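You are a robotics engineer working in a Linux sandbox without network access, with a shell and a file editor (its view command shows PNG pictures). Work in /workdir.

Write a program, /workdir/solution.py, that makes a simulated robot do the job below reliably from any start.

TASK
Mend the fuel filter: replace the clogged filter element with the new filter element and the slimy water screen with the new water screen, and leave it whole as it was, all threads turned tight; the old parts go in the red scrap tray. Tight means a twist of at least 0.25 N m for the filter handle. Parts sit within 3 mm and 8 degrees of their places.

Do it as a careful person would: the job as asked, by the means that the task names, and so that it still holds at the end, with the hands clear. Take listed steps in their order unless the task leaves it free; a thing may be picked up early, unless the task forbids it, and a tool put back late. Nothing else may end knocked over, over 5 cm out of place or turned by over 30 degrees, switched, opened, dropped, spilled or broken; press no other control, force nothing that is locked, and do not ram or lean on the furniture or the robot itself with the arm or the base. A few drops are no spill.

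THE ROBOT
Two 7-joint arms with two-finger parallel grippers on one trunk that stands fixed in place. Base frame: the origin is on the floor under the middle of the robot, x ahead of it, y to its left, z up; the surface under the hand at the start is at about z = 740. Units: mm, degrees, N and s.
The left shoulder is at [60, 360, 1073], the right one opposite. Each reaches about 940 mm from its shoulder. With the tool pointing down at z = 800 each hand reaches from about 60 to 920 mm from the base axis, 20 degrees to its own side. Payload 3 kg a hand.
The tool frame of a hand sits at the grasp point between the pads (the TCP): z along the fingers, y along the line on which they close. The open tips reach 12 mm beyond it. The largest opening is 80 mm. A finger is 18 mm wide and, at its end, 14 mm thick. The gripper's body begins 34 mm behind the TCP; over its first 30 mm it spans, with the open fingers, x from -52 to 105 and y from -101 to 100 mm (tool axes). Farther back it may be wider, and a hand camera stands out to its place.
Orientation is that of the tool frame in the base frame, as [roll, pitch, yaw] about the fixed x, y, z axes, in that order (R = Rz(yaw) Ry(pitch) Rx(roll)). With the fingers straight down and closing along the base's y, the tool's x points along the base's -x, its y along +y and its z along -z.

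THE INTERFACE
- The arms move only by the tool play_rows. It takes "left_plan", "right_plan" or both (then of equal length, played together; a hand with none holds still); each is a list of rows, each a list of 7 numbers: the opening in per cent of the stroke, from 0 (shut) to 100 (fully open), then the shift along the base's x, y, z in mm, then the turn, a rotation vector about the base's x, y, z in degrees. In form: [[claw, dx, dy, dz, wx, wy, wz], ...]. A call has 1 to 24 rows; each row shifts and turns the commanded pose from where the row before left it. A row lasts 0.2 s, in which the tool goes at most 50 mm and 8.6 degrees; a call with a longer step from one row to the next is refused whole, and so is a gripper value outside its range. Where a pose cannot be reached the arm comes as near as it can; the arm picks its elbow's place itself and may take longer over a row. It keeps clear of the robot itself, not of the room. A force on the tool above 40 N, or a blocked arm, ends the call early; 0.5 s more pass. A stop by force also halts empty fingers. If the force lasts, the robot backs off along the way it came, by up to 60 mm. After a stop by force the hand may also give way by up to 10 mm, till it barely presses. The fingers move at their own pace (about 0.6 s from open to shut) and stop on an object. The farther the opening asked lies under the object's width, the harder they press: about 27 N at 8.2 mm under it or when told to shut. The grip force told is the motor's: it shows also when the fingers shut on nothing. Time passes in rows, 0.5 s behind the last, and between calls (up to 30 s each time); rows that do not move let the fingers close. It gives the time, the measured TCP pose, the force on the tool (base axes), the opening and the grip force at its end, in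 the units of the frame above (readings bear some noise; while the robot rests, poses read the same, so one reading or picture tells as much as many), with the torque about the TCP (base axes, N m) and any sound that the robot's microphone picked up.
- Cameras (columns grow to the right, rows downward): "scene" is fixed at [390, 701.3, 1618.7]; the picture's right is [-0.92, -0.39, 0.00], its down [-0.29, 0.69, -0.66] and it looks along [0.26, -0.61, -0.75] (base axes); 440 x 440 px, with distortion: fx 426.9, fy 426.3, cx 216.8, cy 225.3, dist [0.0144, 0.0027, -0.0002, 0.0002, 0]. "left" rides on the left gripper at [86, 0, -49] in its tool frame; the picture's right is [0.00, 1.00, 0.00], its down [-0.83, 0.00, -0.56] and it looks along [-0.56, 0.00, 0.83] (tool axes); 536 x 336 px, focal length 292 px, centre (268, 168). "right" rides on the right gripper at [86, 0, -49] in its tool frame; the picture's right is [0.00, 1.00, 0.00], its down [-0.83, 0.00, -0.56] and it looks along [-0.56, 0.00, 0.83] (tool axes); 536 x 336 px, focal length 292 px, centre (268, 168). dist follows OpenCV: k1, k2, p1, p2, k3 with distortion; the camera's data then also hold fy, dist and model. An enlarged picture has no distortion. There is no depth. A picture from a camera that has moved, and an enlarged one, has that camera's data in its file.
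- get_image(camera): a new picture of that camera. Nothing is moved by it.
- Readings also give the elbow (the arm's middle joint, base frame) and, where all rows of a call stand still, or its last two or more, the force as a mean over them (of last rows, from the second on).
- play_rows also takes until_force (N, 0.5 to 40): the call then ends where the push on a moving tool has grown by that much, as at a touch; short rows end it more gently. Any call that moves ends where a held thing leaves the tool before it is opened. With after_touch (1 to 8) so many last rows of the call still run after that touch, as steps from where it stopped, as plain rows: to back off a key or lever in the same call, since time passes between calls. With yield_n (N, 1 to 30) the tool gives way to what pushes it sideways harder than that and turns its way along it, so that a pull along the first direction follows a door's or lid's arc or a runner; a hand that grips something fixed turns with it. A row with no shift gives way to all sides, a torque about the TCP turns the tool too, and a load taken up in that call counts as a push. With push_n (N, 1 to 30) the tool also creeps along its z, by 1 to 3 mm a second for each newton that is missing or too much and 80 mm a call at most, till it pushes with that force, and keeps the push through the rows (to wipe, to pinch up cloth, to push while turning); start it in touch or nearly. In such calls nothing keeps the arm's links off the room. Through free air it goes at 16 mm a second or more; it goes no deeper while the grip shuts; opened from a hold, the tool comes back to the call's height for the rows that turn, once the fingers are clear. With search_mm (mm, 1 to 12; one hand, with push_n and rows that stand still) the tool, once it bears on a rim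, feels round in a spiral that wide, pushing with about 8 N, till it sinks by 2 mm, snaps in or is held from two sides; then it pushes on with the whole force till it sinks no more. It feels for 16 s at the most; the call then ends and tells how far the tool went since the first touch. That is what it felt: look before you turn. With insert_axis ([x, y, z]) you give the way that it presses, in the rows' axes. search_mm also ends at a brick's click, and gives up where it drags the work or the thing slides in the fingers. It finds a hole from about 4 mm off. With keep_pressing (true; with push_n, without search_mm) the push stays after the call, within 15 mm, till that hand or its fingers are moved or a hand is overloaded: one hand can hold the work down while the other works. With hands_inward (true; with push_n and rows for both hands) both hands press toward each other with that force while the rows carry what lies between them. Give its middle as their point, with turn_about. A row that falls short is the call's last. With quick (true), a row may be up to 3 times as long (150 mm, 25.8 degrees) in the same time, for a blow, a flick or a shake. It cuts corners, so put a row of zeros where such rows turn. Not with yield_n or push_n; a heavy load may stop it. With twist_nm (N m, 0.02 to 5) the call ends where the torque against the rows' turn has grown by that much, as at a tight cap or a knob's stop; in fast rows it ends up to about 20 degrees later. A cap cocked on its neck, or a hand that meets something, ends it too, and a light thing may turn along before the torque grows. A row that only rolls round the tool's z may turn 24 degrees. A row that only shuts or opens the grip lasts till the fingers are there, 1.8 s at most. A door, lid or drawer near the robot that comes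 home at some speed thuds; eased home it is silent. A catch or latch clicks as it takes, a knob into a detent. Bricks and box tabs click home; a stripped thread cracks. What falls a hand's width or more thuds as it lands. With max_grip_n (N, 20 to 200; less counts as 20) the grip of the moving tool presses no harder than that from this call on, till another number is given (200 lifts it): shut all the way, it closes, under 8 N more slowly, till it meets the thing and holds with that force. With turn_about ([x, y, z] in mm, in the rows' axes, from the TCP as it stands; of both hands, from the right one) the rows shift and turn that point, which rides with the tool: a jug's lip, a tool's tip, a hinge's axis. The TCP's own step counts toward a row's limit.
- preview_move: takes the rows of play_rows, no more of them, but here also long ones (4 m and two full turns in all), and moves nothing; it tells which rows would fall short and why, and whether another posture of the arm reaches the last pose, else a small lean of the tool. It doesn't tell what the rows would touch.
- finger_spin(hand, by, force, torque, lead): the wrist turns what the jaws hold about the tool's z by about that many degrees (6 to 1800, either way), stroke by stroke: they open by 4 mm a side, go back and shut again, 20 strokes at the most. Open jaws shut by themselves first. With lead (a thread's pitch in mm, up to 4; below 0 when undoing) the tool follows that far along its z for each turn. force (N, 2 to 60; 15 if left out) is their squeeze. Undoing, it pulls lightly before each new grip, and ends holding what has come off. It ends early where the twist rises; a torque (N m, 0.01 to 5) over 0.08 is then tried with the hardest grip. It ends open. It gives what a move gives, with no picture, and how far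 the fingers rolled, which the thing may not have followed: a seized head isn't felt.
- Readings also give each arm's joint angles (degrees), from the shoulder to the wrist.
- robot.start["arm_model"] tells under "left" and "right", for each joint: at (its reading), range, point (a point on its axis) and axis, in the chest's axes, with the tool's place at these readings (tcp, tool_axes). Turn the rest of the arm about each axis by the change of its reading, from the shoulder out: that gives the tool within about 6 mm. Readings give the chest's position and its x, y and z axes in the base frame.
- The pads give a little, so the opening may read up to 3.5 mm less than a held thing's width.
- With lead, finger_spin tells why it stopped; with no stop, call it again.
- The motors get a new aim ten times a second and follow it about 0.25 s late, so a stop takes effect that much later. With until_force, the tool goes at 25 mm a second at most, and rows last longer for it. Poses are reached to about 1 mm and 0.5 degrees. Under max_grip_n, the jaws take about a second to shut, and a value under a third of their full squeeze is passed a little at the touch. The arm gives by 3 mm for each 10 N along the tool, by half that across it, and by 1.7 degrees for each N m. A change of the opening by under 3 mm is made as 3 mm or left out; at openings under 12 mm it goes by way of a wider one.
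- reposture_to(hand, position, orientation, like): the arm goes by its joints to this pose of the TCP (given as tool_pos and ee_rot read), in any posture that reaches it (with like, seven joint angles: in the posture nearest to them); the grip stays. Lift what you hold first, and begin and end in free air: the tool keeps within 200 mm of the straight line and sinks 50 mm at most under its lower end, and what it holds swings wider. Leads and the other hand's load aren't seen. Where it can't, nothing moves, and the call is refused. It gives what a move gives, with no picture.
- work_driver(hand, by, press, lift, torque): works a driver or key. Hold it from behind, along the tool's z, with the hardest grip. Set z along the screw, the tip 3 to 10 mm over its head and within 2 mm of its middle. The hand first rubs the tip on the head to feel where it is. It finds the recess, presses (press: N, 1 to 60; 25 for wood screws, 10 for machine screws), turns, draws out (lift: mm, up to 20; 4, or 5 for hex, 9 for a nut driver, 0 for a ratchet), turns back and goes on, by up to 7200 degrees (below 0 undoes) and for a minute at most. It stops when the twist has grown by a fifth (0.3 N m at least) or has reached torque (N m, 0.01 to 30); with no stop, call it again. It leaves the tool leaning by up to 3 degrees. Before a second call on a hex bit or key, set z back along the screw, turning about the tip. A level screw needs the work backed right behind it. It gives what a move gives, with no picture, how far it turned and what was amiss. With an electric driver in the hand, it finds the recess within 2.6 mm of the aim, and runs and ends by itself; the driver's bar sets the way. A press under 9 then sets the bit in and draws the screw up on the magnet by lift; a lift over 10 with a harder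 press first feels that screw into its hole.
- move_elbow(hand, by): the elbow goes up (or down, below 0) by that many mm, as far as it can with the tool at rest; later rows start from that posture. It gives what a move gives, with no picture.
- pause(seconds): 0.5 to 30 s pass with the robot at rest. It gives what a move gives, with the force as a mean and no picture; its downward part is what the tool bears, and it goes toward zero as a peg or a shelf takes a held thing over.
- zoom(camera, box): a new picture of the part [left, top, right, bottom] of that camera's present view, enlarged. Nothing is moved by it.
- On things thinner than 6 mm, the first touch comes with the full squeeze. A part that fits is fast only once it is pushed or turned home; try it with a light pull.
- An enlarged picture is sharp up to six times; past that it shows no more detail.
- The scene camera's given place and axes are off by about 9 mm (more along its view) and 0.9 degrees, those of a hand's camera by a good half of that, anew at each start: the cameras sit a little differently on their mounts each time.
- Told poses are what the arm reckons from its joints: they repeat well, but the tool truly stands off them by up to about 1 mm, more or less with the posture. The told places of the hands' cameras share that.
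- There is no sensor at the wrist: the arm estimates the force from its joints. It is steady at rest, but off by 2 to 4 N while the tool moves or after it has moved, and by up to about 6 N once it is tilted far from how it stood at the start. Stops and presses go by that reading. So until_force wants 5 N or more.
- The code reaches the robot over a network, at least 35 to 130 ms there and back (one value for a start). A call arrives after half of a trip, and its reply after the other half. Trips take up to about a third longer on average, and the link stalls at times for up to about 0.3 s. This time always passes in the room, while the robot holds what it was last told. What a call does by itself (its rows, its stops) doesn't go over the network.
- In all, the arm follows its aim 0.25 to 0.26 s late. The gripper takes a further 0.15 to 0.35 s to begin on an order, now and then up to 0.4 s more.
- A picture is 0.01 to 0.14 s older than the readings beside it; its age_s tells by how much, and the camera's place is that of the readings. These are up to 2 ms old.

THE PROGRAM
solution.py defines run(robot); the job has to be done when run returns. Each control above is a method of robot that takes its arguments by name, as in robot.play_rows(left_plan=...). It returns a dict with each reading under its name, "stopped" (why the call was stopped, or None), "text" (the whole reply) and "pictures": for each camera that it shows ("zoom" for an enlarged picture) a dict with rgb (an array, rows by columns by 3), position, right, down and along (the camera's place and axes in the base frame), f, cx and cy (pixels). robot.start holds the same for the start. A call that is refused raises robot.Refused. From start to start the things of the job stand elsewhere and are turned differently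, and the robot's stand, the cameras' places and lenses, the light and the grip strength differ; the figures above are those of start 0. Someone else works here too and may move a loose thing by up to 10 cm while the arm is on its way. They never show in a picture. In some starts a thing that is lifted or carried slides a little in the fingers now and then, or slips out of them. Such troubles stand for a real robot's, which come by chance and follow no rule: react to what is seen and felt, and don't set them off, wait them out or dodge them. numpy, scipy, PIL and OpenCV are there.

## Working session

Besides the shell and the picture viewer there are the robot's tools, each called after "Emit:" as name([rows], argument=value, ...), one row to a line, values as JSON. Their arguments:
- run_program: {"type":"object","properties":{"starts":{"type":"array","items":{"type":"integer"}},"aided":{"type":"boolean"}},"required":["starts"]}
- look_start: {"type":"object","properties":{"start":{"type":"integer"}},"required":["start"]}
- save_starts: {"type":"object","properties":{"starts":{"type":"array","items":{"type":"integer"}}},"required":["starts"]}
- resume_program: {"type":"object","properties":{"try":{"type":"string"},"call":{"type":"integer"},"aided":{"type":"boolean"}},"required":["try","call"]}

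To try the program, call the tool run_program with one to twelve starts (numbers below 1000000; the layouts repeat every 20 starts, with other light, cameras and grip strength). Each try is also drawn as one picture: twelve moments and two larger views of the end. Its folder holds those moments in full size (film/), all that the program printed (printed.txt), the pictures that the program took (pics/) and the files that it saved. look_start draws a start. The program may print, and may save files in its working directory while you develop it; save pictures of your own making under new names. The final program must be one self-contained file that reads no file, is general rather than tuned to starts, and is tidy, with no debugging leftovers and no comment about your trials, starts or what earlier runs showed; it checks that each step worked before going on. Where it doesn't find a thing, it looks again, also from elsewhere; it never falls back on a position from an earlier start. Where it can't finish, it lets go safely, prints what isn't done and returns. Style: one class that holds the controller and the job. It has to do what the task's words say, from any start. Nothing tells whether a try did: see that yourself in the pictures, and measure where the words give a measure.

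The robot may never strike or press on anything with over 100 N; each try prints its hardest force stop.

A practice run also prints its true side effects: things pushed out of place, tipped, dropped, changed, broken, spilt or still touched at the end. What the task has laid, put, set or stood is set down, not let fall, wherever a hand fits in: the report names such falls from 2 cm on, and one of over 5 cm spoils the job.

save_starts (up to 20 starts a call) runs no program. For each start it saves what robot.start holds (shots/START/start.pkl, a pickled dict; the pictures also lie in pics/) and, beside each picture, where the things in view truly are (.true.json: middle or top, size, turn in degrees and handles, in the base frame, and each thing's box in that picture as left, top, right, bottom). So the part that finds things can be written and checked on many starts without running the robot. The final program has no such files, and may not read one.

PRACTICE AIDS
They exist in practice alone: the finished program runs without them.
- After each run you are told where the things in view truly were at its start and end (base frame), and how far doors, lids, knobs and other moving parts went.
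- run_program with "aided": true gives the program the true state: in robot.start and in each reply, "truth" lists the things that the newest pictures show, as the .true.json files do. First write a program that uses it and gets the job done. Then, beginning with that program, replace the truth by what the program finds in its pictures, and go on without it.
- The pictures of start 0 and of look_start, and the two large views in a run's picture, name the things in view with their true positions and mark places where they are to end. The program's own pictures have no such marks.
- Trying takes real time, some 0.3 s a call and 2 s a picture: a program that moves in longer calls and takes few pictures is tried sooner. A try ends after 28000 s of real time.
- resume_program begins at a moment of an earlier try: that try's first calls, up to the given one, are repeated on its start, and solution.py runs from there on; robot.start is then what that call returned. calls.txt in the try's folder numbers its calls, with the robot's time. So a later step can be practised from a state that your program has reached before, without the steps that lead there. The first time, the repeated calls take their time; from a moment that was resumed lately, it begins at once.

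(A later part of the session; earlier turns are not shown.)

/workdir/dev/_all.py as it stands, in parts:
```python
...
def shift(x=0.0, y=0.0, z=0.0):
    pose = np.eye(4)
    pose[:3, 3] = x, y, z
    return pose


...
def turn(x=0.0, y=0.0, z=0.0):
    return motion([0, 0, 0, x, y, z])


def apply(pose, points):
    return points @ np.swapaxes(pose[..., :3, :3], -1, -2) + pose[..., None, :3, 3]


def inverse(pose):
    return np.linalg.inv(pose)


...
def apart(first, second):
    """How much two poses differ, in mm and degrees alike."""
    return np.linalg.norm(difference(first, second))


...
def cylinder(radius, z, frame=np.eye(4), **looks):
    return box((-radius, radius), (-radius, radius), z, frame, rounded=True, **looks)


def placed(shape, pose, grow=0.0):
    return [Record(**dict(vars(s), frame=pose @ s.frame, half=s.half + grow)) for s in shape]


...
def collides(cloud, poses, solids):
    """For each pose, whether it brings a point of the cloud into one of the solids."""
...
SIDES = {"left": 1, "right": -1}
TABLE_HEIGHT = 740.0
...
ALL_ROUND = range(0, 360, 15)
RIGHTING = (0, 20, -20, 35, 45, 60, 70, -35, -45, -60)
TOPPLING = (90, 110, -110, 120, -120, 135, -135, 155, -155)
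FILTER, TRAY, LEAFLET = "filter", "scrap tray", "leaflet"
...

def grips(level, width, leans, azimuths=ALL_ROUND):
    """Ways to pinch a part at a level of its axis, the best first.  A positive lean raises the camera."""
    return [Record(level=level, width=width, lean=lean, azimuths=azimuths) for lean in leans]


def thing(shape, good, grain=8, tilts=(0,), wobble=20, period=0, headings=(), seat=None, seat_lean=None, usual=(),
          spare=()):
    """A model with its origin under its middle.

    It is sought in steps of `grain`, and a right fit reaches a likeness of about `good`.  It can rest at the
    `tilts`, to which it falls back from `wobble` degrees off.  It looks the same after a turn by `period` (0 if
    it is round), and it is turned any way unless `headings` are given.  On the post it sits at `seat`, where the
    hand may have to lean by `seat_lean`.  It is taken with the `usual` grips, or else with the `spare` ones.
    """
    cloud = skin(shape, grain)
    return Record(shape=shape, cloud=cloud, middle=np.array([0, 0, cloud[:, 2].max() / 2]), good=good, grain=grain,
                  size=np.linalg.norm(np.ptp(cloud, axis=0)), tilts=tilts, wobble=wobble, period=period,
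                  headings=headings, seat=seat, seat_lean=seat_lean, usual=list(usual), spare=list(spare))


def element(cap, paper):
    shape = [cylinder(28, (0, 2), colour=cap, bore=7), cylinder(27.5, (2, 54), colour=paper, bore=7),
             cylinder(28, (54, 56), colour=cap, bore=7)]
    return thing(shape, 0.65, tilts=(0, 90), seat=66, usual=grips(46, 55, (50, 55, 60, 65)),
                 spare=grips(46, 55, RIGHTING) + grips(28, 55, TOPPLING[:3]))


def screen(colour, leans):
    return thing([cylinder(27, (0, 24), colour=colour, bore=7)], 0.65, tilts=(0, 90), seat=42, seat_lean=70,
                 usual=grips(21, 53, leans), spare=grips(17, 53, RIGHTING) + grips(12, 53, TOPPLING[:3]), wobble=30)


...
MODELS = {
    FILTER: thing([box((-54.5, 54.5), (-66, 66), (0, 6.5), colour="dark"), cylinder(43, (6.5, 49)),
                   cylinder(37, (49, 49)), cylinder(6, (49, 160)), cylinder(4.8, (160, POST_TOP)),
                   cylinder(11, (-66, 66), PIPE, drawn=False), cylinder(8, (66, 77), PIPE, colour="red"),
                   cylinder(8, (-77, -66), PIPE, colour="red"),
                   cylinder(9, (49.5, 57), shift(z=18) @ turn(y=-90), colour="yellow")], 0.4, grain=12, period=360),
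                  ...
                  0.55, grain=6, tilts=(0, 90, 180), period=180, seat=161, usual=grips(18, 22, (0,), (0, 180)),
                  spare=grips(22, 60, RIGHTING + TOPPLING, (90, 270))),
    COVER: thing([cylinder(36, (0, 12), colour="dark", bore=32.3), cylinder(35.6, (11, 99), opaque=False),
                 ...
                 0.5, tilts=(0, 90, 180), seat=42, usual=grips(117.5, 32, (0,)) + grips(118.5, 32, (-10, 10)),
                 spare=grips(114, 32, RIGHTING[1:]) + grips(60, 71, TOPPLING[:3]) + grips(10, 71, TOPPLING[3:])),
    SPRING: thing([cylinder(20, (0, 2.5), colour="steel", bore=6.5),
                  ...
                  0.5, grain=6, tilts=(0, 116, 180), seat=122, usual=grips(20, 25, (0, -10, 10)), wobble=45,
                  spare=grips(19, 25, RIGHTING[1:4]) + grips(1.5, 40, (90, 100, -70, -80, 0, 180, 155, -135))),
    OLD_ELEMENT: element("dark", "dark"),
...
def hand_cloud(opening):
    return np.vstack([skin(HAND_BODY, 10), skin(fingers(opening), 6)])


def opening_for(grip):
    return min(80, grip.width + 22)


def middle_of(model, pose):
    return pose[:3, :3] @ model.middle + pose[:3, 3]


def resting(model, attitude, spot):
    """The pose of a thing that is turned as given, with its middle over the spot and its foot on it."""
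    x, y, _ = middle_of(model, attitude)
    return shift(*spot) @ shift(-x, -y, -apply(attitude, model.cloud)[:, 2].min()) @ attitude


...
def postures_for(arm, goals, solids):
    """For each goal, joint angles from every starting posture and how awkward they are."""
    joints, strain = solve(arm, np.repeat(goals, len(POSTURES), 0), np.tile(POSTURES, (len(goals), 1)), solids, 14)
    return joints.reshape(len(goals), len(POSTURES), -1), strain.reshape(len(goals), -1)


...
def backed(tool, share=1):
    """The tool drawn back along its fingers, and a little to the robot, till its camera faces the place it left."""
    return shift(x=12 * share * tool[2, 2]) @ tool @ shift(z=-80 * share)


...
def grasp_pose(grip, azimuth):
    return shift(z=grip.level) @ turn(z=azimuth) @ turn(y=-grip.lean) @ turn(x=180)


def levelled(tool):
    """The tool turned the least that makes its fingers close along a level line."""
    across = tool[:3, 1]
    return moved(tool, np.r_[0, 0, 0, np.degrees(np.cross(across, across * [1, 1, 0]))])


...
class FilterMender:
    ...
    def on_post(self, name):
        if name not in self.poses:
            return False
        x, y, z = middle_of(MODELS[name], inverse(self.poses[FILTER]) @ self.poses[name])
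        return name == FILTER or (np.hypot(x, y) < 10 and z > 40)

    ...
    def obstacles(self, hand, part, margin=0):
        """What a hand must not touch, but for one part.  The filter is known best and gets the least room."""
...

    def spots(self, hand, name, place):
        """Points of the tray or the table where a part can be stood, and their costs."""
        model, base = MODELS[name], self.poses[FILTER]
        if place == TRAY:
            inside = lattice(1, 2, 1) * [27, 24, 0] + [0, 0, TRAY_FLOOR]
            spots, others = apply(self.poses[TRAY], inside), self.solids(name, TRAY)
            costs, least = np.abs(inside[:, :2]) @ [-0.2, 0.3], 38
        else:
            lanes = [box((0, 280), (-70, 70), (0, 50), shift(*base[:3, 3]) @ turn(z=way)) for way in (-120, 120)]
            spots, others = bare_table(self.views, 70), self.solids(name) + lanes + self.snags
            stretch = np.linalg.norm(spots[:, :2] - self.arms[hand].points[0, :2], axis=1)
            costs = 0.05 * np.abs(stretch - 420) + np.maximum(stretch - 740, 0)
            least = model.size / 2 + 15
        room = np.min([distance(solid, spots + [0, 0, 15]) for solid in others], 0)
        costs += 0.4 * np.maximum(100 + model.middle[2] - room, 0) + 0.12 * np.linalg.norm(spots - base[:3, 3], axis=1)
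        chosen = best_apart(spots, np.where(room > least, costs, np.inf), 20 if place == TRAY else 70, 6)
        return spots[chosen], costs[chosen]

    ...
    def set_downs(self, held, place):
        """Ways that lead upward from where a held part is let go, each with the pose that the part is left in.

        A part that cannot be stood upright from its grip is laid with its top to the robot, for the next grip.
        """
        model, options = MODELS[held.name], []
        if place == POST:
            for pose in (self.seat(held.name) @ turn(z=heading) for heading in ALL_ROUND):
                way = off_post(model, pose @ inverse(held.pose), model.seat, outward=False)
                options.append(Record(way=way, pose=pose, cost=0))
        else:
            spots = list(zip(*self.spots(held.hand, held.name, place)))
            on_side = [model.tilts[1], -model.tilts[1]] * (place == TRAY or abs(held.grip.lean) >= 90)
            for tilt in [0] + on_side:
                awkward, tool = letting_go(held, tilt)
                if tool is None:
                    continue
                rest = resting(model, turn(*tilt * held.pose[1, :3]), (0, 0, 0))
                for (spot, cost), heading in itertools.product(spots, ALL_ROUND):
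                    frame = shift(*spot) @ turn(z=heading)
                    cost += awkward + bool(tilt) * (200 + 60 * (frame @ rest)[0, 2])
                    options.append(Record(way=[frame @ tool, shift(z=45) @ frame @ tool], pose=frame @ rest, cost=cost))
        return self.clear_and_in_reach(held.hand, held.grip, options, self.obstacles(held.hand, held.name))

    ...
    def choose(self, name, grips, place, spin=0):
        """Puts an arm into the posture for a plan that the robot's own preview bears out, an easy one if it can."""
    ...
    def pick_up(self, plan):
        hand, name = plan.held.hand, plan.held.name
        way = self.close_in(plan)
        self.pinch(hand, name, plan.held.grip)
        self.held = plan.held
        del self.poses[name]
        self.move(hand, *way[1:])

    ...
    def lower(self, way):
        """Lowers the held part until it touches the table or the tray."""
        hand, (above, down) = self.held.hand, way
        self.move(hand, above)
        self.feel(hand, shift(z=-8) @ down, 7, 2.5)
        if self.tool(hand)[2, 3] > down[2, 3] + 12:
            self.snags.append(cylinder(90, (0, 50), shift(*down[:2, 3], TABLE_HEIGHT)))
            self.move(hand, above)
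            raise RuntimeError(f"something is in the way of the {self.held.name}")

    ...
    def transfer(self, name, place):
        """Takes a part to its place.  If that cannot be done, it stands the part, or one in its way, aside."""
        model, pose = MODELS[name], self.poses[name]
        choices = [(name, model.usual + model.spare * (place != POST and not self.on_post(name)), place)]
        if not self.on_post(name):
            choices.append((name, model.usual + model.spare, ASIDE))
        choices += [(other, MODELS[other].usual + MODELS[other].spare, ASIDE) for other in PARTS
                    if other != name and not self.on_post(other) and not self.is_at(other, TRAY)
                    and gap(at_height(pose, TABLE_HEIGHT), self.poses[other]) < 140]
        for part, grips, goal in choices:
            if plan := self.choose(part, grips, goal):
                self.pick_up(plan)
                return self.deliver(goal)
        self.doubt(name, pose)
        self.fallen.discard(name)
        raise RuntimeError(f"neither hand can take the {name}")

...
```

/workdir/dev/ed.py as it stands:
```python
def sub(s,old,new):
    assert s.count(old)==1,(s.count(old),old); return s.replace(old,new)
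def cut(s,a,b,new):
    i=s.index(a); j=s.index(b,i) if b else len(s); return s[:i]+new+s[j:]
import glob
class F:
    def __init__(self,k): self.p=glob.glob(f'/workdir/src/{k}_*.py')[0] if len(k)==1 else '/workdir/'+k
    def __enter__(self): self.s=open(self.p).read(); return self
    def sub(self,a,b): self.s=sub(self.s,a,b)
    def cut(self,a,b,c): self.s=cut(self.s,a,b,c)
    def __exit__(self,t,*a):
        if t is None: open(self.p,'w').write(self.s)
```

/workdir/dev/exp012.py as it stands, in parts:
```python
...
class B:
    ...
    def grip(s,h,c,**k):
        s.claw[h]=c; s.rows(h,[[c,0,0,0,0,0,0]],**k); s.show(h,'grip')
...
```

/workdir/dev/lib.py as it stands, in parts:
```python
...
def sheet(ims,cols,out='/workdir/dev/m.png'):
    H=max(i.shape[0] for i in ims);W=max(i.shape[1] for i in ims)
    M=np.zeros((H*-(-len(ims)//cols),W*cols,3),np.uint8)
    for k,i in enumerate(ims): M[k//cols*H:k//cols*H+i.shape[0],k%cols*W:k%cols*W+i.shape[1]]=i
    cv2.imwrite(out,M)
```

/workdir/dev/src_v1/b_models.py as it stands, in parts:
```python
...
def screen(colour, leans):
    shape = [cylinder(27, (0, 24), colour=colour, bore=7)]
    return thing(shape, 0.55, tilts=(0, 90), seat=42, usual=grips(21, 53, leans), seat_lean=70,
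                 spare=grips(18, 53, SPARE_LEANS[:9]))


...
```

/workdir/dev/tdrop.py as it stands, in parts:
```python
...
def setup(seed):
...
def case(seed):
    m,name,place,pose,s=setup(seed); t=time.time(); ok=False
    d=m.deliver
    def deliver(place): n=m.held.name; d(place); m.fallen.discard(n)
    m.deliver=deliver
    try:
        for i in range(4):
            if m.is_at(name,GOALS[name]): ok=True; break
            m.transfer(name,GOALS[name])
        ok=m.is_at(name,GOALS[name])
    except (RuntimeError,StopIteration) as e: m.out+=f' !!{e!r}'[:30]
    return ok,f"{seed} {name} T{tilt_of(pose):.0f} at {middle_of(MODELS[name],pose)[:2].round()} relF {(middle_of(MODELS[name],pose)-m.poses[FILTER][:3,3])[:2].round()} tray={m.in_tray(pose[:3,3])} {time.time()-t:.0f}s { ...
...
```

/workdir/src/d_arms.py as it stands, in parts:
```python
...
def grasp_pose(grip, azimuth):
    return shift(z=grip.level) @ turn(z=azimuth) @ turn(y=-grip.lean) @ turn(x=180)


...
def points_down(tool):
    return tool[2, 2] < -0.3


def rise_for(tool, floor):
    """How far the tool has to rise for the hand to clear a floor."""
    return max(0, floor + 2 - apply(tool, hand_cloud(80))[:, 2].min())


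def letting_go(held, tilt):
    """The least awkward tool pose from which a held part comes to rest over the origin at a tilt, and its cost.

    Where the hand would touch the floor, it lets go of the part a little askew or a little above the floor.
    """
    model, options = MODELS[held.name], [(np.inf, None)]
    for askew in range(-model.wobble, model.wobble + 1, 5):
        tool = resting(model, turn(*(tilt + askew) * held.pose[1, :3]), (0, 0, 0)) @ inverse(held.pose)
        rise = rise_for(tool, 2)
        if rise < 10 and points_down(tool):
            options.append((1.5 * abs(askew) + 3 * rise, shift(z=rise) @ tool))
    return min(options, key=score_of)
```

```bash
cd /workdir; export OMP_NUM_THREADS=1 OPENBLAS_NUM_THREADS=1; python - <<'E'
exec(open('dev/ed.py').read())
with F('b') as f:
    f.sub('''    return [Record(level=level, width=width, lean=lean, azimuths=azimuths) for lean in leans]
''','''    return [Record(level=level, width=width, lean=lean, azimuths=azimuths, roll=0) for lean in leans]


def end_grips(length, azimuths=ALL_ROUND):
    """Ways to pinch a lying part by its two ends."""
    return [Record(level=length / 2, width=length, lean=90, azimuths=azimuths, roll=roll) for roll in (90, -90)]
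''')
    f.sub("grips(28, 55, TOPPLING[:3]))","grips(28, 55, TOPPLING[:3]) + end_grips(56))")
    f.sub('''    return thing([cylinder(27, (0, 24), colour=colour, bore=7)], 0.65, tilts=(0, 90), seat=42, seat_lean=70,
                 usual=grips(21, 53, leans), spare=grips(17, 53, RIGHTING) + grips(12, 53, TOPPLING[:3]), wobble=30)''',
'''    shape = [cylinder(27, (0, 24), colour=colour, bore=7)]
    return thing(shape, 0.65, tilts=(0, 90), wobble=30, seat=42, seat_lean=70, usual=grips(21, 53, leans),
                 spare=grips(17, 53, RIGHTING) + grips(12, 53, TOPPLING[:3]) + end_grips(24))''')
    f.sub("""spare=grips(22, 60, RIGHTING + TOPPLING, (90, 270))),""","""spare=grips(22, 60, RIGHTING + TOPPLING, (90, 270)) + end_grips(27.5, (90, 270))
                  + grips(1, 22, (135, -135), (90, 270))),""")
    f.sub("grips(1.5, 40, (90, 100, -70, -80, 0, 180, 155, -135))","grips(1.5, 40, (-70, -80, 100, 0, 180) + TOPPLING)")
with F('d') as f:
    f.sub("@ turn(y=-grip.lean) @ turn(x=180)","@ turn(y=-grip.lean) @ turn(x=180) @ turn(z=grip.roll)")
    f.cut("def letting_go(","",'''def tipped(held, tilt):
    """The pose of a held part that is tilted, with the pads level, and rests over the origin."""
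    return resting(MODELS[held.name], turn(*tilt * held.pose[0 if held.grip.roll else 1, :3]), (0, 0, 0))


def letting_go(held, tilt):
    """The least awkward tool pose from which a held part comes to rest over the origin at a tilt, and its cost.

    Where the hand would touch the floor, it lets go of the part a little askew or a little above the floor.
    """
    wobble, options = MODELS[held.name].wobble, [(np.inf, None)]
    for askew in range(-wobble, wobble + 1, 5):
        tool = tipped(held, tilt + askew) @ inverse(held.pose)
        rise = rise_for(tool, 2)
        if rise < 10 and points_down(tool):
            options.append((1.5 * abs(askew) + 3 * rise, shift(z=rise) @ tool))
    return min(options, key=score_of)


''')
with F('e') as f:
    f.sub("""                rest = resting(model, turn(*tilt * held.pose[1, :3]), (0, 0, 0))
""","""                rest = tipped(held, tilt)
""")
    f.sub("""            self.snags.append(cylinder(90, (0, 50), shift(*down[:2, 3], TABLE_HEIGHT)))
""","""            self.shun(down)
""")
    f.sub('''    def spots(self, hand, name, place):''','''    def shun(self, pose):
        """Keeps parts from being stood aside near a place."""
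        self.snags.append(cylinder(70, (0, 50), shift(*pose[:2, 3], TABLE_HEIGHT)))

    def spots(self, hand, name, place):''')
    f.sub("""        for part, grips, goal in choices:
            if plan := self.choose(part, grips, goal):
                self.pick_up(plan)
                return self.deliver(goal)
""","""        for part, grips, goal in choices:
            if plan := self.choose(part, grips, goal):
                self.pick_up(plan)
                return self.deliver(goal)
            self.shun(pose)
""")
E
tail -c 300 src/d_arms.py | cat -A | tail -5; F=$(grep ^FAIL dev/tdrop.out | cut -d' ' -f2); sed -i 's/for i in range(4)/for i in range(6)/' dev/tdrop.py; (time python dev/tdrop.py l $F > dev/tdrop2.out) 2>&1 | tail -12; cut -c1-260 dev/tdrop2.out
```

```text
        if rise < 10 and points_down(tool):$
            options.append((1.5 * abs(askew) + 3 * rise, shift(z=rise) @ tool))$
    return min(options, key=score_of)$
$
$

real	1m5.520s
user	2m0.737s
sys	0m1.410s
FAIL 1 slimy water screen T90 at [771. 265.] relF [ 31. 254.] tray=True 2s |scr>sc NONE|scr>ta NONE !!RuntimeError('neither hand 
FAIL 9 slimy water screen T90 at [820.  52.] relF [ 79. 143.] tray=False 2s |scr>sc NONE|scr>ta NONE !!RuntimeError('neither hand 
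ok   14 filter cover T180 at [617. 255.] relF [-174.  195.] tray=False 16s |cov>po NONE|cov>ta r120/-105 529,-250 T90|cov>po NONE|cov>ta l-20/0 470,470|cov>po l-10/105 12s
ok   15 filter handle T180 at [517. -46.] relF [-123.  -56.] tray=False 4s |han>po NONE|han>ta l-135/80 464,70 T90|han>po NONE|han>ta r60/180 750,-170|han>po r0/165
FAIL 18 filter cover T90 at [ 717. -108.] relF [  77. -117.] tray=False 1s |cov>po NONE|cov>ta NONE !!RuntimeError('neither hand 
FAIL 19 new water screen T0 at [782. -37.] relF [92.  3.] tray=False 5s |scr>po NONE|scr>ta NONE|ele>ta r50/60 480,-390|scr>po NONE|scr>ta NONE !!RuntimeError('neither hand 
ok   23 filter handle T180 at [508. -54.] relF [-132. -113.] tray=False 2s |han>po NONE|han>ta l-135/25 474,500 T90|han>po NONE|han>ta l60/180 690,340|han>po l0/180
ok   26 filter cover T90 at [ 801. -138.] relF [160. -97.] tray=False 6s |cov>po NONE|cov>ta r120/85 527,-465 T90|cov>po NONE|cov>ta r120/165 741,-390 T90|cov>po NONE|cov>ta r-20/-30 690,-570|cov>po r0/-105
ok   27 filter handle T180 at [ 488. -201.] relF [-153. -110.] tray=False 5s |han>po NONE|han>ta NONE|ele>ta r50/157 440,-50|han>po NONE|han>ta r-135/-70 484,-450 T90|han>po NONE|han>ta r70/180 790,-240|han>po r0/135
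FAIL 33 filter cover T90 at [736. -45.] relF [  96. -105.] tray=False 1s |cov>po NONE|cov>ta NONE !!RuntimeError('neither hand 
ok   42 filter handle T180 at [461.   9.] relF [-179.   -2.] tray=False 7s |han>po NONE|han>ta l-135/85 484,370 T90|han>po NONE|han>ta l90/180 444,130 T90|han>po NONE|han>ta r60/180 750,-170|han>po r0/165
ok   45 filter handle T90 at [549.  61.] relF [-91.  50.] tray=False 3s |han>po NONE|han>ta r90/150 763,-174 T90|han>po NONE|han>ta r60/165 430,-50|han>po l0/-120
ok   46 new water screen T90 at [750. -47.] relF [109.  -7.] tray=False 3s |scr>po NONE|scr>ta r90/140 492,-397 T90|scr>po r65/-165
ok   47 filter handle T180 at [526. -74.] relF [-115.   17.] tray=False 3s |han>po NONE|han>ta r-135/-70 484,-450 T90|han>po NONE|han>ta r70/180 790,-240|han>po r0/135
ok   55 filter handle T180 at [511.  59.] relF [-129.   49.] tray=False 4s |han>po NONE|han>ta l-135/45 454,-60 T90|han>po NONE|han>ta l60/180 450,350|han>po l0/75
ok   57 filter handle T180 at [672. -25.] relF [-118.   15.] tray=False 3s |han>po NONE|han>ta l-135/-65 524,70 T90|han>po NONE|han>ta r60/180 520,-130|han>po r0/-105
FAIL 59 spring plate T116 at [579. -31.] relF [-110.    9.] tray=False 4s |pla>po NONE|pla>ta NONE|han>ta r0/180 440,-130|pla>po NONE|pla>ta NONE !!RuntimeError('neither hand 
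ok   66 filter handle T180 at [ 553. -104.] relF [-88. -63.] tray=False 4s |han>po NONE|han>ta l-135/20 463,4 T90|han>po NONE|han>ta l60/-165 470,400|han>po l0/120
ok   72 filter handle T180 at [476. -91.] relF [-165. -102.] tray=False 4s |han>po NONE|han>ta l-135/15 454,60 T90|han>po NONE|han>ta r60/180 760,-150|han>po r0/150
ok   74 filter cover T180 at [625. 228.] relF [-165.  168.] tray=False 14s |cov>po NONE|cov>ta r120/-120 529,-250 T90|cov>po NONE|cov>ta l-20/0 470,380|cov>po l-10/105 9s
FAIL 77 filter handle T180 at [ 828. -142.] relF [  38. -102.] tray=False 2s |han>po NONE|han>ta NONE|scr>ta r50/34 580,-40|han>po NONE|han>ta NONE !!RuntimeError('neither hand 
ok   79 filter cover T180 at [593. -42.] relF [-96.  -2.] tray=False 7s |cov>po NONE|cov>ta r120/-120 529,-420 T90|cov>po NONE|cov>ta r120/180 499,-140 T90|cov>po NONE|cov>ta l-20/0 480,440|cov>po l0/75
ok   80 filter handle T180 at [430.  36.] relF [-311.   26.] tray=False 3s |han>po NONE|han>ta r-135/-30 454,-150 T90|han>po NONE|han>ta l60/180 440,210|han>po l0/90
ok   81 filter handle T90 at [647.  52.] relF [-94.  40.] tray=False 3s |han>po NONE|han>ta l90/175 483,96 T90|han>po NONE|han>ta r60/165 450,-150|han>po l0/30
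ok   93 filter handle T180 at [557.  81.] relF [-82.  21.] tray=False 3s |han>po NONE|han>ta r-135/-50 454,-0 T90|han>po NONE|han>ta r60/180 470,-300|han>po r0/-90
FAIL 95 slimy water screen T90 at [771. 299.] relF [130. 288.] tray=False 1s |scr>sc NONE|scr>ta NONE !!RuntimeError('neither hand 
ok   96 filter cover T180 at [ 630. -165.] relF [  -9. -175.] tray=False 7s |cov>po NONE|cov>ta r120/-135 529,-400 T90|cov>po NONE|cov>ta r120/180 762,-382 T90|cov>po NONE|cov>ta r-20/-45 790,-220|cov>po r0/-75
FAIL 99 filter handle T90 at [597.   1.] relF [-92.  41.] tray=False 0s |han>po NONE|han>ta NONE !!RuntimeError('neither hand 
19 of 28
```

```bash
cd /workdir; export OMP_NUM_THREADS=1 OPENBLAS_NUM_THREADS=1; cat > dev/twhy.py <<'E'
import sys; A=[int(a) for a in sys.argv[1:]]; sys.argv=sys.argv[:1]
exec(open('/workdir/dev/tdrop.py').read())
import collections
ims=[]
for seed in A:
    m,name,place,pose,s=setup(seed); model=MODELS[name]
    print(seed,name,'heading of axis',pose[:3,2].round(2),'leaflet',m.poses.get(LEAFLET,np.eye(4))[:2,3])
    for g in model.usual+model.spare:
        why=collections.Counter()
        for az in g.azimuths:
            grasp=grasp_pose(g,az); tool=levelled(pose@grasp); rise=rise_for(tool,apply(pose,model.cloud)[:,2].min())
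            if apart(tool,pose@grasp)>(7.5 if len(g.azimuths)>2 else 15) or not points_down(tool): continue
            if rise>7: why['rise']+=1; continue
            T=shift(z=rise)@tool; hit=[]
            for n in m.poses:
                room=0 if m.on_post(n) or n==name else {TRAY:np.array([4,4,0]),LEAFLET:15}.get(n,7)
                if collides(hand_cloud(opening_for(g)),[backed(T,k) for k in (0,.4,1)],placed(MODELS[n].shape,m.poses[n],room)).any(): hit.append(n.split()[-1][:4])
            if hit: why['+'.join(hit)]+=1; continue
            r=[np.isfinite(postures_for(m.arms[h],[T],m.obstacles(h,name))[1]).any() for h in SIDES]
            why['reach' if not any(r) else 'OK']+=1
        if why: print('   ',g.level,g.lean,g.roll,dict(why))
    im=np.full((450,450,3),255,np.uint8); c=middle_of(model,pose)
    for n,p in m.poses.items():
        for q in apply(p,MODELS[n].cloud): cv2.circle(im,(int(225-(q[1]-c[1])),int(225-(q[0]-c[0]))),1,(0,0,255) if n==name else (0,int(min(255,q[2]-740)),0),-1)
    ims.append(im)
sheet(ims,4)
E
python dev/twhy.py 1 9 18 33 19 59 99 95
```

```text
1 slimy water screen heading of axis [-1.   0.3  0. ] leaflet [953.1 216.5]
    21 25 0 {'rise': 1}
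    21 30 0 {'rise': 1}
    17 20 0 {'rise': 1}
    17 -20 0 {'rise': 1}
    17 35 0 {'rise': 1}
    17 45 0 {'rise': 1}
    17 60 0 {'tray+elem': 1}
    17 70 0 {'elem': 1}
    17 -35 0 {'tray+elem': 1}
    17 -45 0 {'elem': 1}
    17 -60 0 {'elem': 1}
    12 90 0 {'elem': 1}
    12 110 0 {'tray+elem': 1}
    12 -110 0 {'leaf+tray+elem': 1}
    12.0 90 90 {'filt+leaf+tray+elem': 1, 'tray+elem': 2, 'leaf+tray+elem': 1, 'leaf+tray': 3, 'rise': 2}
    12.0 90 -90 {'rise': 2, 'tray+elem': 1, 'leaf+tray+elem': 1, 'leaf+tray': 5}
9 slimy water screen heading of axis [-0.8  0.6  0. ] leaflet [1005.9  237.8]
    21 25 0 {'rise': 1}
    21 30 0 {'rise': 1}
    17 20 0 {'rise': 1}
    17 -20 0 {'rise': 1}
    17 35 0 {'rise': 1}
    17 45 0 {'rise': 1}
    17 60 0 {'elem': 1}
    17 70 0 {'elem': 1}
    17 -35 0 {'tray+elem': 1}
    17 -45 0 {'tray+elem': 1}
    17 -60 0 {'elem': 1}
    12 90 0 {'reach': 1}
    12 110 0 {'reach': 1}
    12 -110 0 {'reach': 1}
    12.0 90 90 {'filt+tray': 1, 'filt': 1, 'reach': 1, 'elem': 3, 'tray+elem': 1, 'rise': 2}
    12.0 90 -90 {'rise': 2, 'filt': 1, 'elem': 3, 'tray+elem': 1, 'leaf+tray+elem': 2}
18 filter cover heading of axis [-0.9  0.3  0. ] leaflet [908.4 186.2]
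    114 20 0 {'rise': 1}
    114 -20 0 {'filt+scre+elem': 1}
    114 35 0 {'rise': 1}
    114 45 0 {'filt+scre+elem+plat': 1}
    114 60 0 {'filt+scre+elem+plat': 1}
    114 70 0 {'filt+scre+elem+plat': 1}
    114 -35 0 {'filt+scre+elem+plat': 1}
    114 -45 0 {'filt+scre+elem+plat': 1}
    114 -60 0 {'filt+scre+elem+plat': 1}
    60 90 0 {'cove': 1}
    60 110 0 {'cove': 1}
    60 -110 0 {'cove': 1}
    10 120 0 {'reach': 1}
    10 -120 0 {'reach': 1}
    10 135 0 {'reach': 1}
    10 -135 0 {'reach': 1}
    10 155 0 {'reach': 1}
    10 -155 0 {'rise': 1}
33 filter cover heading of axis [ 1. -0.  0.] leaflet [877.7 336.5]
    114 20 0 {'rise': 1}
    114 -20 0 {'reach': 1}
    114 35 0 {'rise': 1}
    114 45 0 {'reach': 1}
    114 60 0 {'reach': 1}
    114 70 0 {'reach': 1}
    114 -35 0 {'reach': 1}
    114 -45 0 {'reach': 1}
    114 -60 0 {'reach': 1}
    60 90 0 {'cove': 1}
    60 110 0 {'filt+cove': 1}
    60 -110 0 {'filt+cove': 1}
    10 120 0 {'filt+scre+elem+plat': 1}
    10 -120 0 {'filt+scre+elem+plat': 1}
    10 135 0 {'filt+scre+elem+plat': 1}
    10 -135 0 {'filt+scre+elem+plat': 1}
    10 155 0 {'filt+scre+elem': 1}
    10 -155 0 {'rise': 1}
19 new water screen heading of axis [0. 0. 1.] leaflet [913.5 262.5]
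    21 50 0 {'filt': 8, 'filt+elem': 8, 'elem': 1, 'leaf+elem': 4, 'filt+leaf': 3}
    21 45 0 {'filt': 8, 'filt+elem': 9, 'elem': 2, 'leaf+elem': 3, 'filt+leaf': 2}
    21 65 0 {'rise': 24}
    17 0 0 {'elem': 4, 'filt+elem': 6, 'filt': 10, 'reach': 4}
    17 20 0 {'filt': 13, 'filt+elem': 6, 'reach': 1, 'elem': 4}
    17 -20 0 {'elem': 3, 'leaf+elem': 1, 'filt+elem': 9, 'filt': 10, 'reach': 1}
    17 35 0 {'filt': 9, 'filt+elem': 10, 'elem': 5}
    17 45 0 {'filt': 8, 'filt+elem': 9, 'elem': 1, 'leaf+elem': 4, 'filt+leaf': 2}
    17 60 0 {'rise': 24}
    17 70 0 {'rise': 24}
    17 -35 0 {'elem': 5, 'leaf+elem': 2, 'filt': 9, 'filt+elem': 8}
    17 -45 0 {'rise': 24}
    17 -60 0 {'rise': 24}
59 spring plate heading of axis [ 0.  -0.9 -0.4] leaflet [913.5 262.5]
    1.5 -70 0 {'filt+scre+elem': 1}
    1.5 -80 0 {'filt+scre+elem': 1}
    1.5 100 0 {'filt+scre+elem': 1}
    1.5 180 0 {'rise': 2}
    1.5 90 0 {'filt+scre+elem': 1}
    1.5 110 0 {'filt+scre+elem': 1}
    1.5 -110 0 {'filt+scre+elem': 1}
    1.5 120 0 {'scre+elem': 1}
    1.5 -120 0 {'scre+elem': 1}
    1.5 135 0 {'filt+scre+elem': 1}
    1.5 -135 0 {'filt+tray+elem+scre+elem': 1}
    1.5 155 0 {'filt+scre+elem': 1}
    1.5 -155 0 {'rise': 1}
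99 filter handle heading of axis [0.9 0.3 0. ] leaflet [913.5 262.5]
    22 20 0 {'rise': 1}
    22 -20 0 {'rise': 1}
    22 35 0 {'rise': 1}
    22 45 0 {'rise': 1}
    22 60 0 {'filt+scre+elem+plat+cove': 1}
    22 70 0 {'filt+scre+elem+plat+cove': 1}
    22 -35 0 {'rise': 1}
    22 -45 0 {'filt+tray+scre+elem+plat+cove': 1}
    22 -60 0 {'filt+scre+elem+plat+cove': 1}
    22 90 0 {'filt+cove': 1}
    22 110 0 {'filt': 1}
    22 -110 0 {'filt': 1}
    22 120 0 {'filt': 1}
    22 -120 0 {'filt': 1}
    22 135 0 {'filt+tray': 1}
    22 -135 0 {'rise': 1}
    22 155 0 {'rise': 1}
    22 -155 0 {'rise': 1}
    13.75 90 90 {'filt': 1}
    13.75 90 -90 {'filt': 1}
    1 135 0 {'tray': 1}
    1 -135 0 {'rise': 1}
95 slimy water screen heading of axis [-0.8  0.6  0. ] leaflet [894.8 163.8]
    21 25 0 {'rise': 1}
    21 30 0 {'rise': 1}
    17 20 0 {'rise': 1}
    17 -20 0 {'rise': 1}
    17 35 0 {'rise': 1}
    17 45 0 {'rise': 1}
    17 60 0 {'leaf+tray+elem': 1}
    17 70 0 {'leaf+tray+elem': 1}
    17 -35 0 {'leaf+tray+elem': 1}
    17 -45 0 {'leaf+tray+elem': 1}
    17 -60 0 {'leaf+tray+elem': 1}
    12 90 0 {'leaf+tray+elem': 1}
    12 110 0 {'leaf+tray': 1}
    12 -110 0 {'leaf+tray': 1}
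    12.0 90 90 {'leaf+tray+elem': 2, 'leaf': 5, 'rise': 2}
    12.0 90 -90 {'rise': 2, 'leaf+tray': 1, 'leaf': 6}
```

View /workdir/dev/m.png

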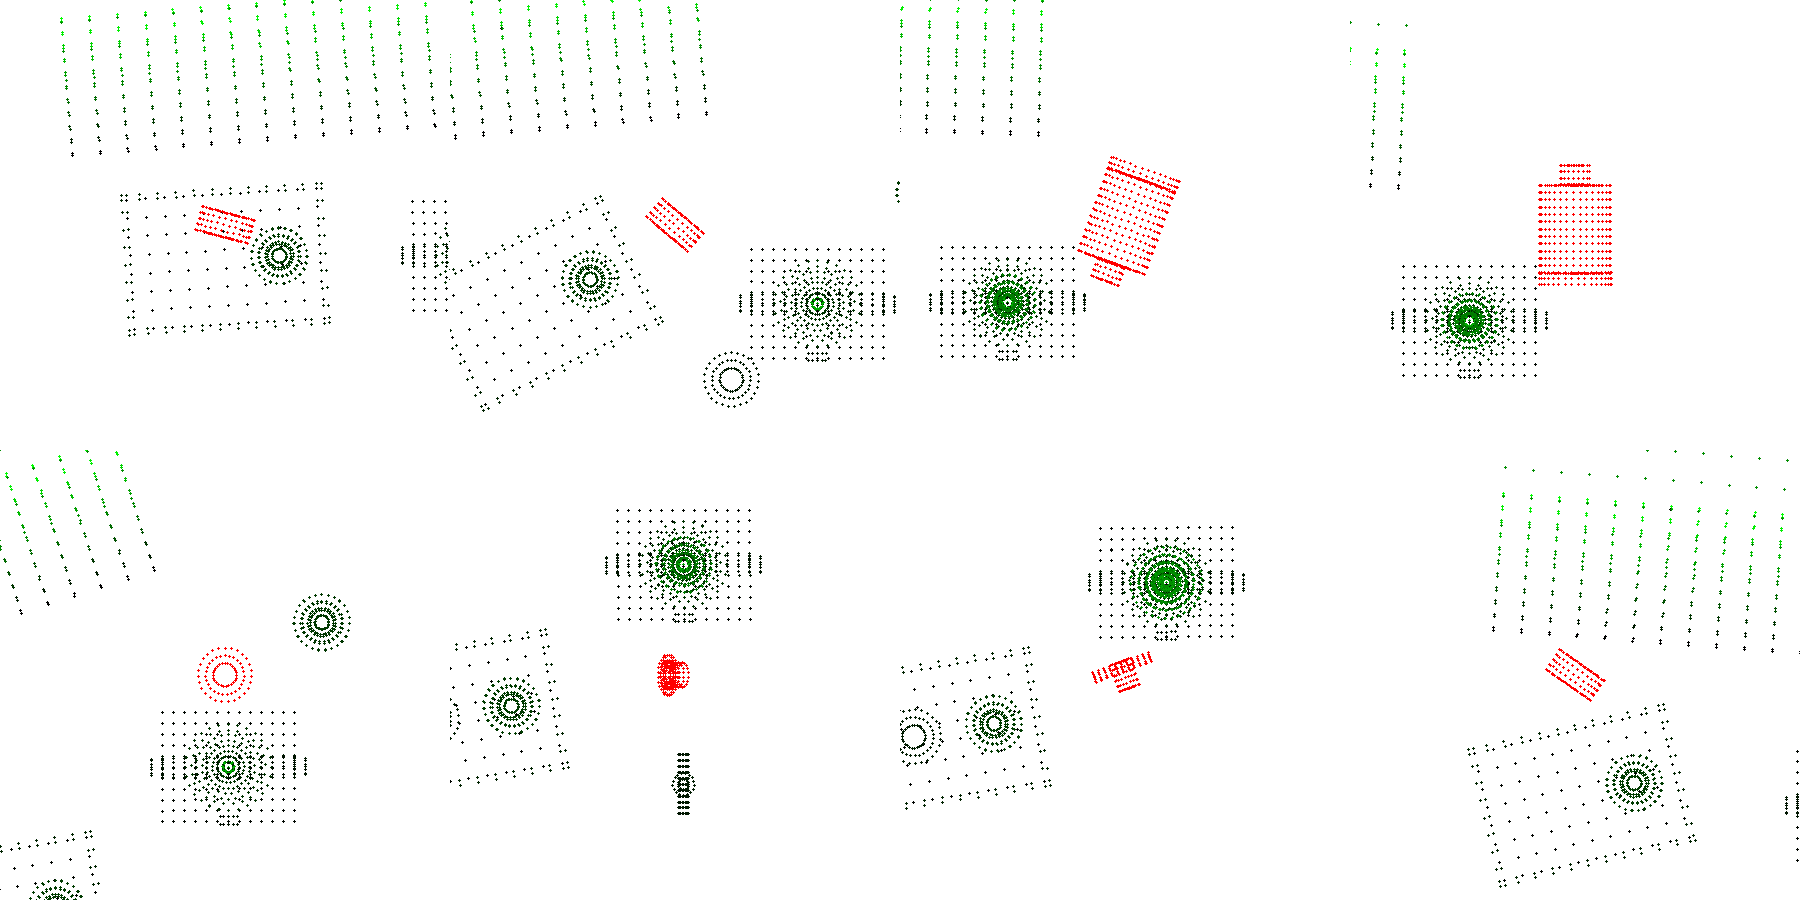

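```bash
cd /workdir; export OMP_NUM_THREADS=1 OPENBLAS_NUM_THREADS=1; python - <<'E'
exec(open('dev/ed.py').read())
with F('b') as f:
    f.cut("def grips(","def thing(",'''def grips(level, width, leans, azimuths=ALL_ROUND, offset=np.eye(4)):
    """Ways to pinch a part at a level of its axis, the best first.  A positive lean raises the camera."""
    return [Record(level=level, width=width, lean=lean, azimuths=azimuths, offset=offset) for lean in leans]


def end_grips(length, azimuths=ALL_ROUND):
    """Ways to pinch a lying part by its two ends."""
    return grips(length / 2, length, (90, -90), azimuths, turn(z=90))


''')
    f.sub("spare=grips(114, 32, RIGHTING[1:]) + grips(60, 71, TOPPLING[:3]) + grips(10, 71, TOPPLING[3:])),",
          "spare=grips(114, 32, RIGHTING[1:]) + grips(55, 71, (90, -90), offset=shift(z=-6))\n                 + grips(10, 71, TOPPLING[3:])),")
with F('d') as f:
    f.sub("@ turn(z=grip.roll)","@ grip.offset")
    f.sub('''    return resting(MODELS[held.name], turn(*tilt * held.pose[0 if held.grip.roll else 1, :3]), (0, 0, 0))''',
'''    hinge = held.pose[0 if abs(held.pose[1, 2]) > 0.5 else 1, :3]
    return resting(MODELS[held.name], turn(*tilt * hinge), (0, 0, 0))''')
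E
python dev/tdrop.py l 18 33 45 46 81 | cut -c1-250; grep -n -A45 "TORTURE drop new water" runs/022_start66/log.txt | cut -c1-200 | head -70
```

```text
ok   18 filter cover T90 at [ 717. -108.] relF [  77. -117.] tray=False 2s |cov>po NONE|cov>ta r90/160 470,-400|cov>po r0/165
ok   33 filter cover T90 at [736. -45.] relF [  96. -105.] tray=False 3s |cov>po NONE|cov>ta r90/0 720,-270|cov>po r0/-30
ok   45 filter handle T90 at [549.  61.] relF [-91.  50.] tray=False 2s |han>po NONE|han>ta r-90/150 763,-174 T90|han>po NONE|han>ta r60/165 430,-50|han>po l0/-120
ok   46 new water screen T90 at [750. -47.] relF [109.  -7.] tray=False 2s |scr>po NONE|scr>ta r90/140 492,-397 T90|scr>po r65/-165
ok   81 filter handle T90 at [647.  52.] relF [-94.  40.] tray=False 2s |han>po NONE|han>ta l-90/175 483,96 T90|han>po NONE|han>ta r60/165 450,-150|han>po l0/30
5 of 5
78:TORTURE drop new water screen at [721.9 -77.6 955.4]
79-MISHAP RuntimeError: the new water screen is not in the fingers [301]
80-  rec v75 new water screen n=2 s=0.02 at [640.6 -38.7 801.2] err [ -64.4   35.3   41.2 -160.9]
81-  rec v77 new water screen n=2 s=0.03 at [638.8 -34.5 925. ] err [ -66.2   39.5  165.  -152.2]
82-  rec v79 new water screen n=2 s=0.28 at [705.1 -68.7 752. ] err [   0.1    5.3   -8.  -161. ]
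83-  rec v80 new water screen n=1 s=0.15 at [ 745.1 -281.2  767. ] err [  40.1 -207.2    7.   -71. ]
84-  rec v81 new water screen n=1 s=0.08 at [788.1  84.4 767. ] err [ 83.1 158.4   7.  -71. ]
85-  rec v82 new water screen n=1 s=0.07 at [623.5 235.6 771. ] err [-81.5 309.6  11.  -71. ]
86-  rec v86 new water screen n=2 s=0.02 at [640.3 -38.5 799. ] err [ -64.7   35.5   39.  -160.9]
87-  rec v88 new water screen n=2 s=0.03 at [637.2 -36.7 792. ] err [ -67.8   37.3   32.  -148.8]
88-  rec v90 new water screen n=2 s=0.33 at [705.5 -70.3 752. ] err [   0.5    3.7   -8.  -161. ]
89-  rec v91 new water screen n=1 s=0.09 at [798.8  79.8 767. ] err [ 93.8 153.8   7.  -71. ]
90-  rec v92 new water screen n=1 s=0.13 at [605.1 233.6 771. ] err [-99.9 307.6  11.  -71. ]
91-  rec v93 new water screen n=1 s=0.13 at [ 739.9 -280.4  752. ] err [  34.9 -206.4   -8.  -161. ]
92-  rec v97 new water screen n=2 s=0.03 at [640.3 -39.8 797.5] err [ -64.7   34.2   37.5 -161. ]
93-  rec v99 new water screen n=2 s=0.06 at [636.7 -37.9 794.9] err [ -68.3   36.1   34.9 -152.2]
94-  rec v101 new water screen n=2 s=0.43 at [707.4 -71.1 752. ] err [   2.4    2.9   -8.  -161. ]
95-  rec v103 new water screen n=2 s=0.05 at [818.3  79.6 767. ] err [113.3 153.6   7.  -71. ]
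96-  rec v104 new water screen n=1 s=0.13 at [842.8 544.9 767. ] err [137.8 618.9   7.  -71. ]
97-  rec v105 new water screen n=1 s=0.06 at [765.5 580.6 767. ] err [ 60.5 654.6   7.  -71. ]
98-  rec v108 new water screen n=1 s=0.01 at [640.2 -38.8 794.7] err [ -64.8   35.2   34.7 -160.9]
99-  rec v109 new water screen n=1 s=0.00 at [643.1 -36.  926. ] err [ -61.9   38.   166.  -153. ]
100-  rec v110 new water screen n=1 s=0.32 at [703.5 -70.5 752. ] err [  -1.5    3.5   -8.  -161. ]
101-  rec v112 new water screen n=2 s=0.02 at [641.2 138.  770.9] err [-63.8 212.   10.9 -71. ]
102-  rec v113 new water screen n=1 s=0.12 at [ 739.9 -276.1  752. ] err [  34.9 -202.1   -8.  -161. ]
103-  rec v115 new water screen n=2 s=0.07 at [607.1 252.6 756. ] err [ -97.9  326.6   -4.  -161. ]
104-  rec v119 new water screen n=2 s=0.01 at [640.6 -39.1 792.9] err [ -64.4   34.9   32.9 -161. ]
105-  rec v119 new water screen n=0 s=0.00 at [640.1 -39.  860. ] err [ -64.9   35.   100.  -161. ]
106-  rec v121 new water screen n=2 s=0.35 at [707.1 -66.9 752. ] err [   2.1    7.1   -8.  -161. ]
107-  rec v123 new water screen n=2 s=0.38 at [707.2 -66.7 752. ] err [   2.2    7.3   -8.  -161. ]
108-  rec v124 new water screen n=1 s=0.05 at [791.6  76.8 767. ] err [ 86.6 150.8   7.  -71. ]
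109-  rec v126 new water screen n=2 s=0.31 at [707.3 -65.  752. ] err [   2.3    9.    -8.  -161. ]
110-  rec v130 new water screen n=2 s=0.02 at [640.3 -38.7 800.3] err [ -64.7   35.3   40.3 -161. ]
111-  rec v132 new water screen n=2 s=0.05 at [633.2 -36.1 798.9] err [ -71.8   37.9   38.9 -150.6]
112-  rec v133 new water screen n=1 s=0.45 at [796.2 583.1 767. ] err [ 91.2 657.1   7.  -71. ]
113-  rec v134 new water screen n=1 s=0.34 at [777.1 586.5 767. ] err [ 72.1 660.5   7.  -71. ]
114-  rec v136 new water screen n=2 s=0.35 at [707.  -71.5 752. ] err [   2.     2.5   -8.  -161. ]
115-  rec v137 new water screen n=1 s=0.09 at [822.7  86.7 767. ] err [117.7 160.7   7.  -71. ]
116-MISHAP RuntimeError: the new water screen is nowhere to be seen [384]
117-  rec v141 new water screen n=2 s=0.02 at [640.5 -38.6 801.6] err [ -64.5   35.4   41.6 -160.9]
118-  rec v143 new water screen n=2 s=0.03 at [640.9 -34.9 925.1] err [ -64.1   39.1  165.1 -157. ]
119-  rec v145 new water screen n=2 s=0.28 at [705.4 -68.5 752. ] err [   0.4    5.5   -8.  -161. ]
120-  rec v146 new water screen n=1 s=0.07 at [814.6  82.6 767. ] err [109.6 156.6   7.  -71. ]
121-  rec v147 new water screen n=1 s=0.09 at [620.1 244.5 771. ] err [-84.9 318.5  11.  -71. ]
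122-  rec v148 new water screen n=1 s=0.25 at [ 570.5 -186.7  752. ] err [-134.5 -112.7   -8.  -161. ]
123-  rec v152 new water screen n=2 s=0.02 at [639.9 -38.3 798.6] err [ -65.1   35.7   38.6 -160.8]
```

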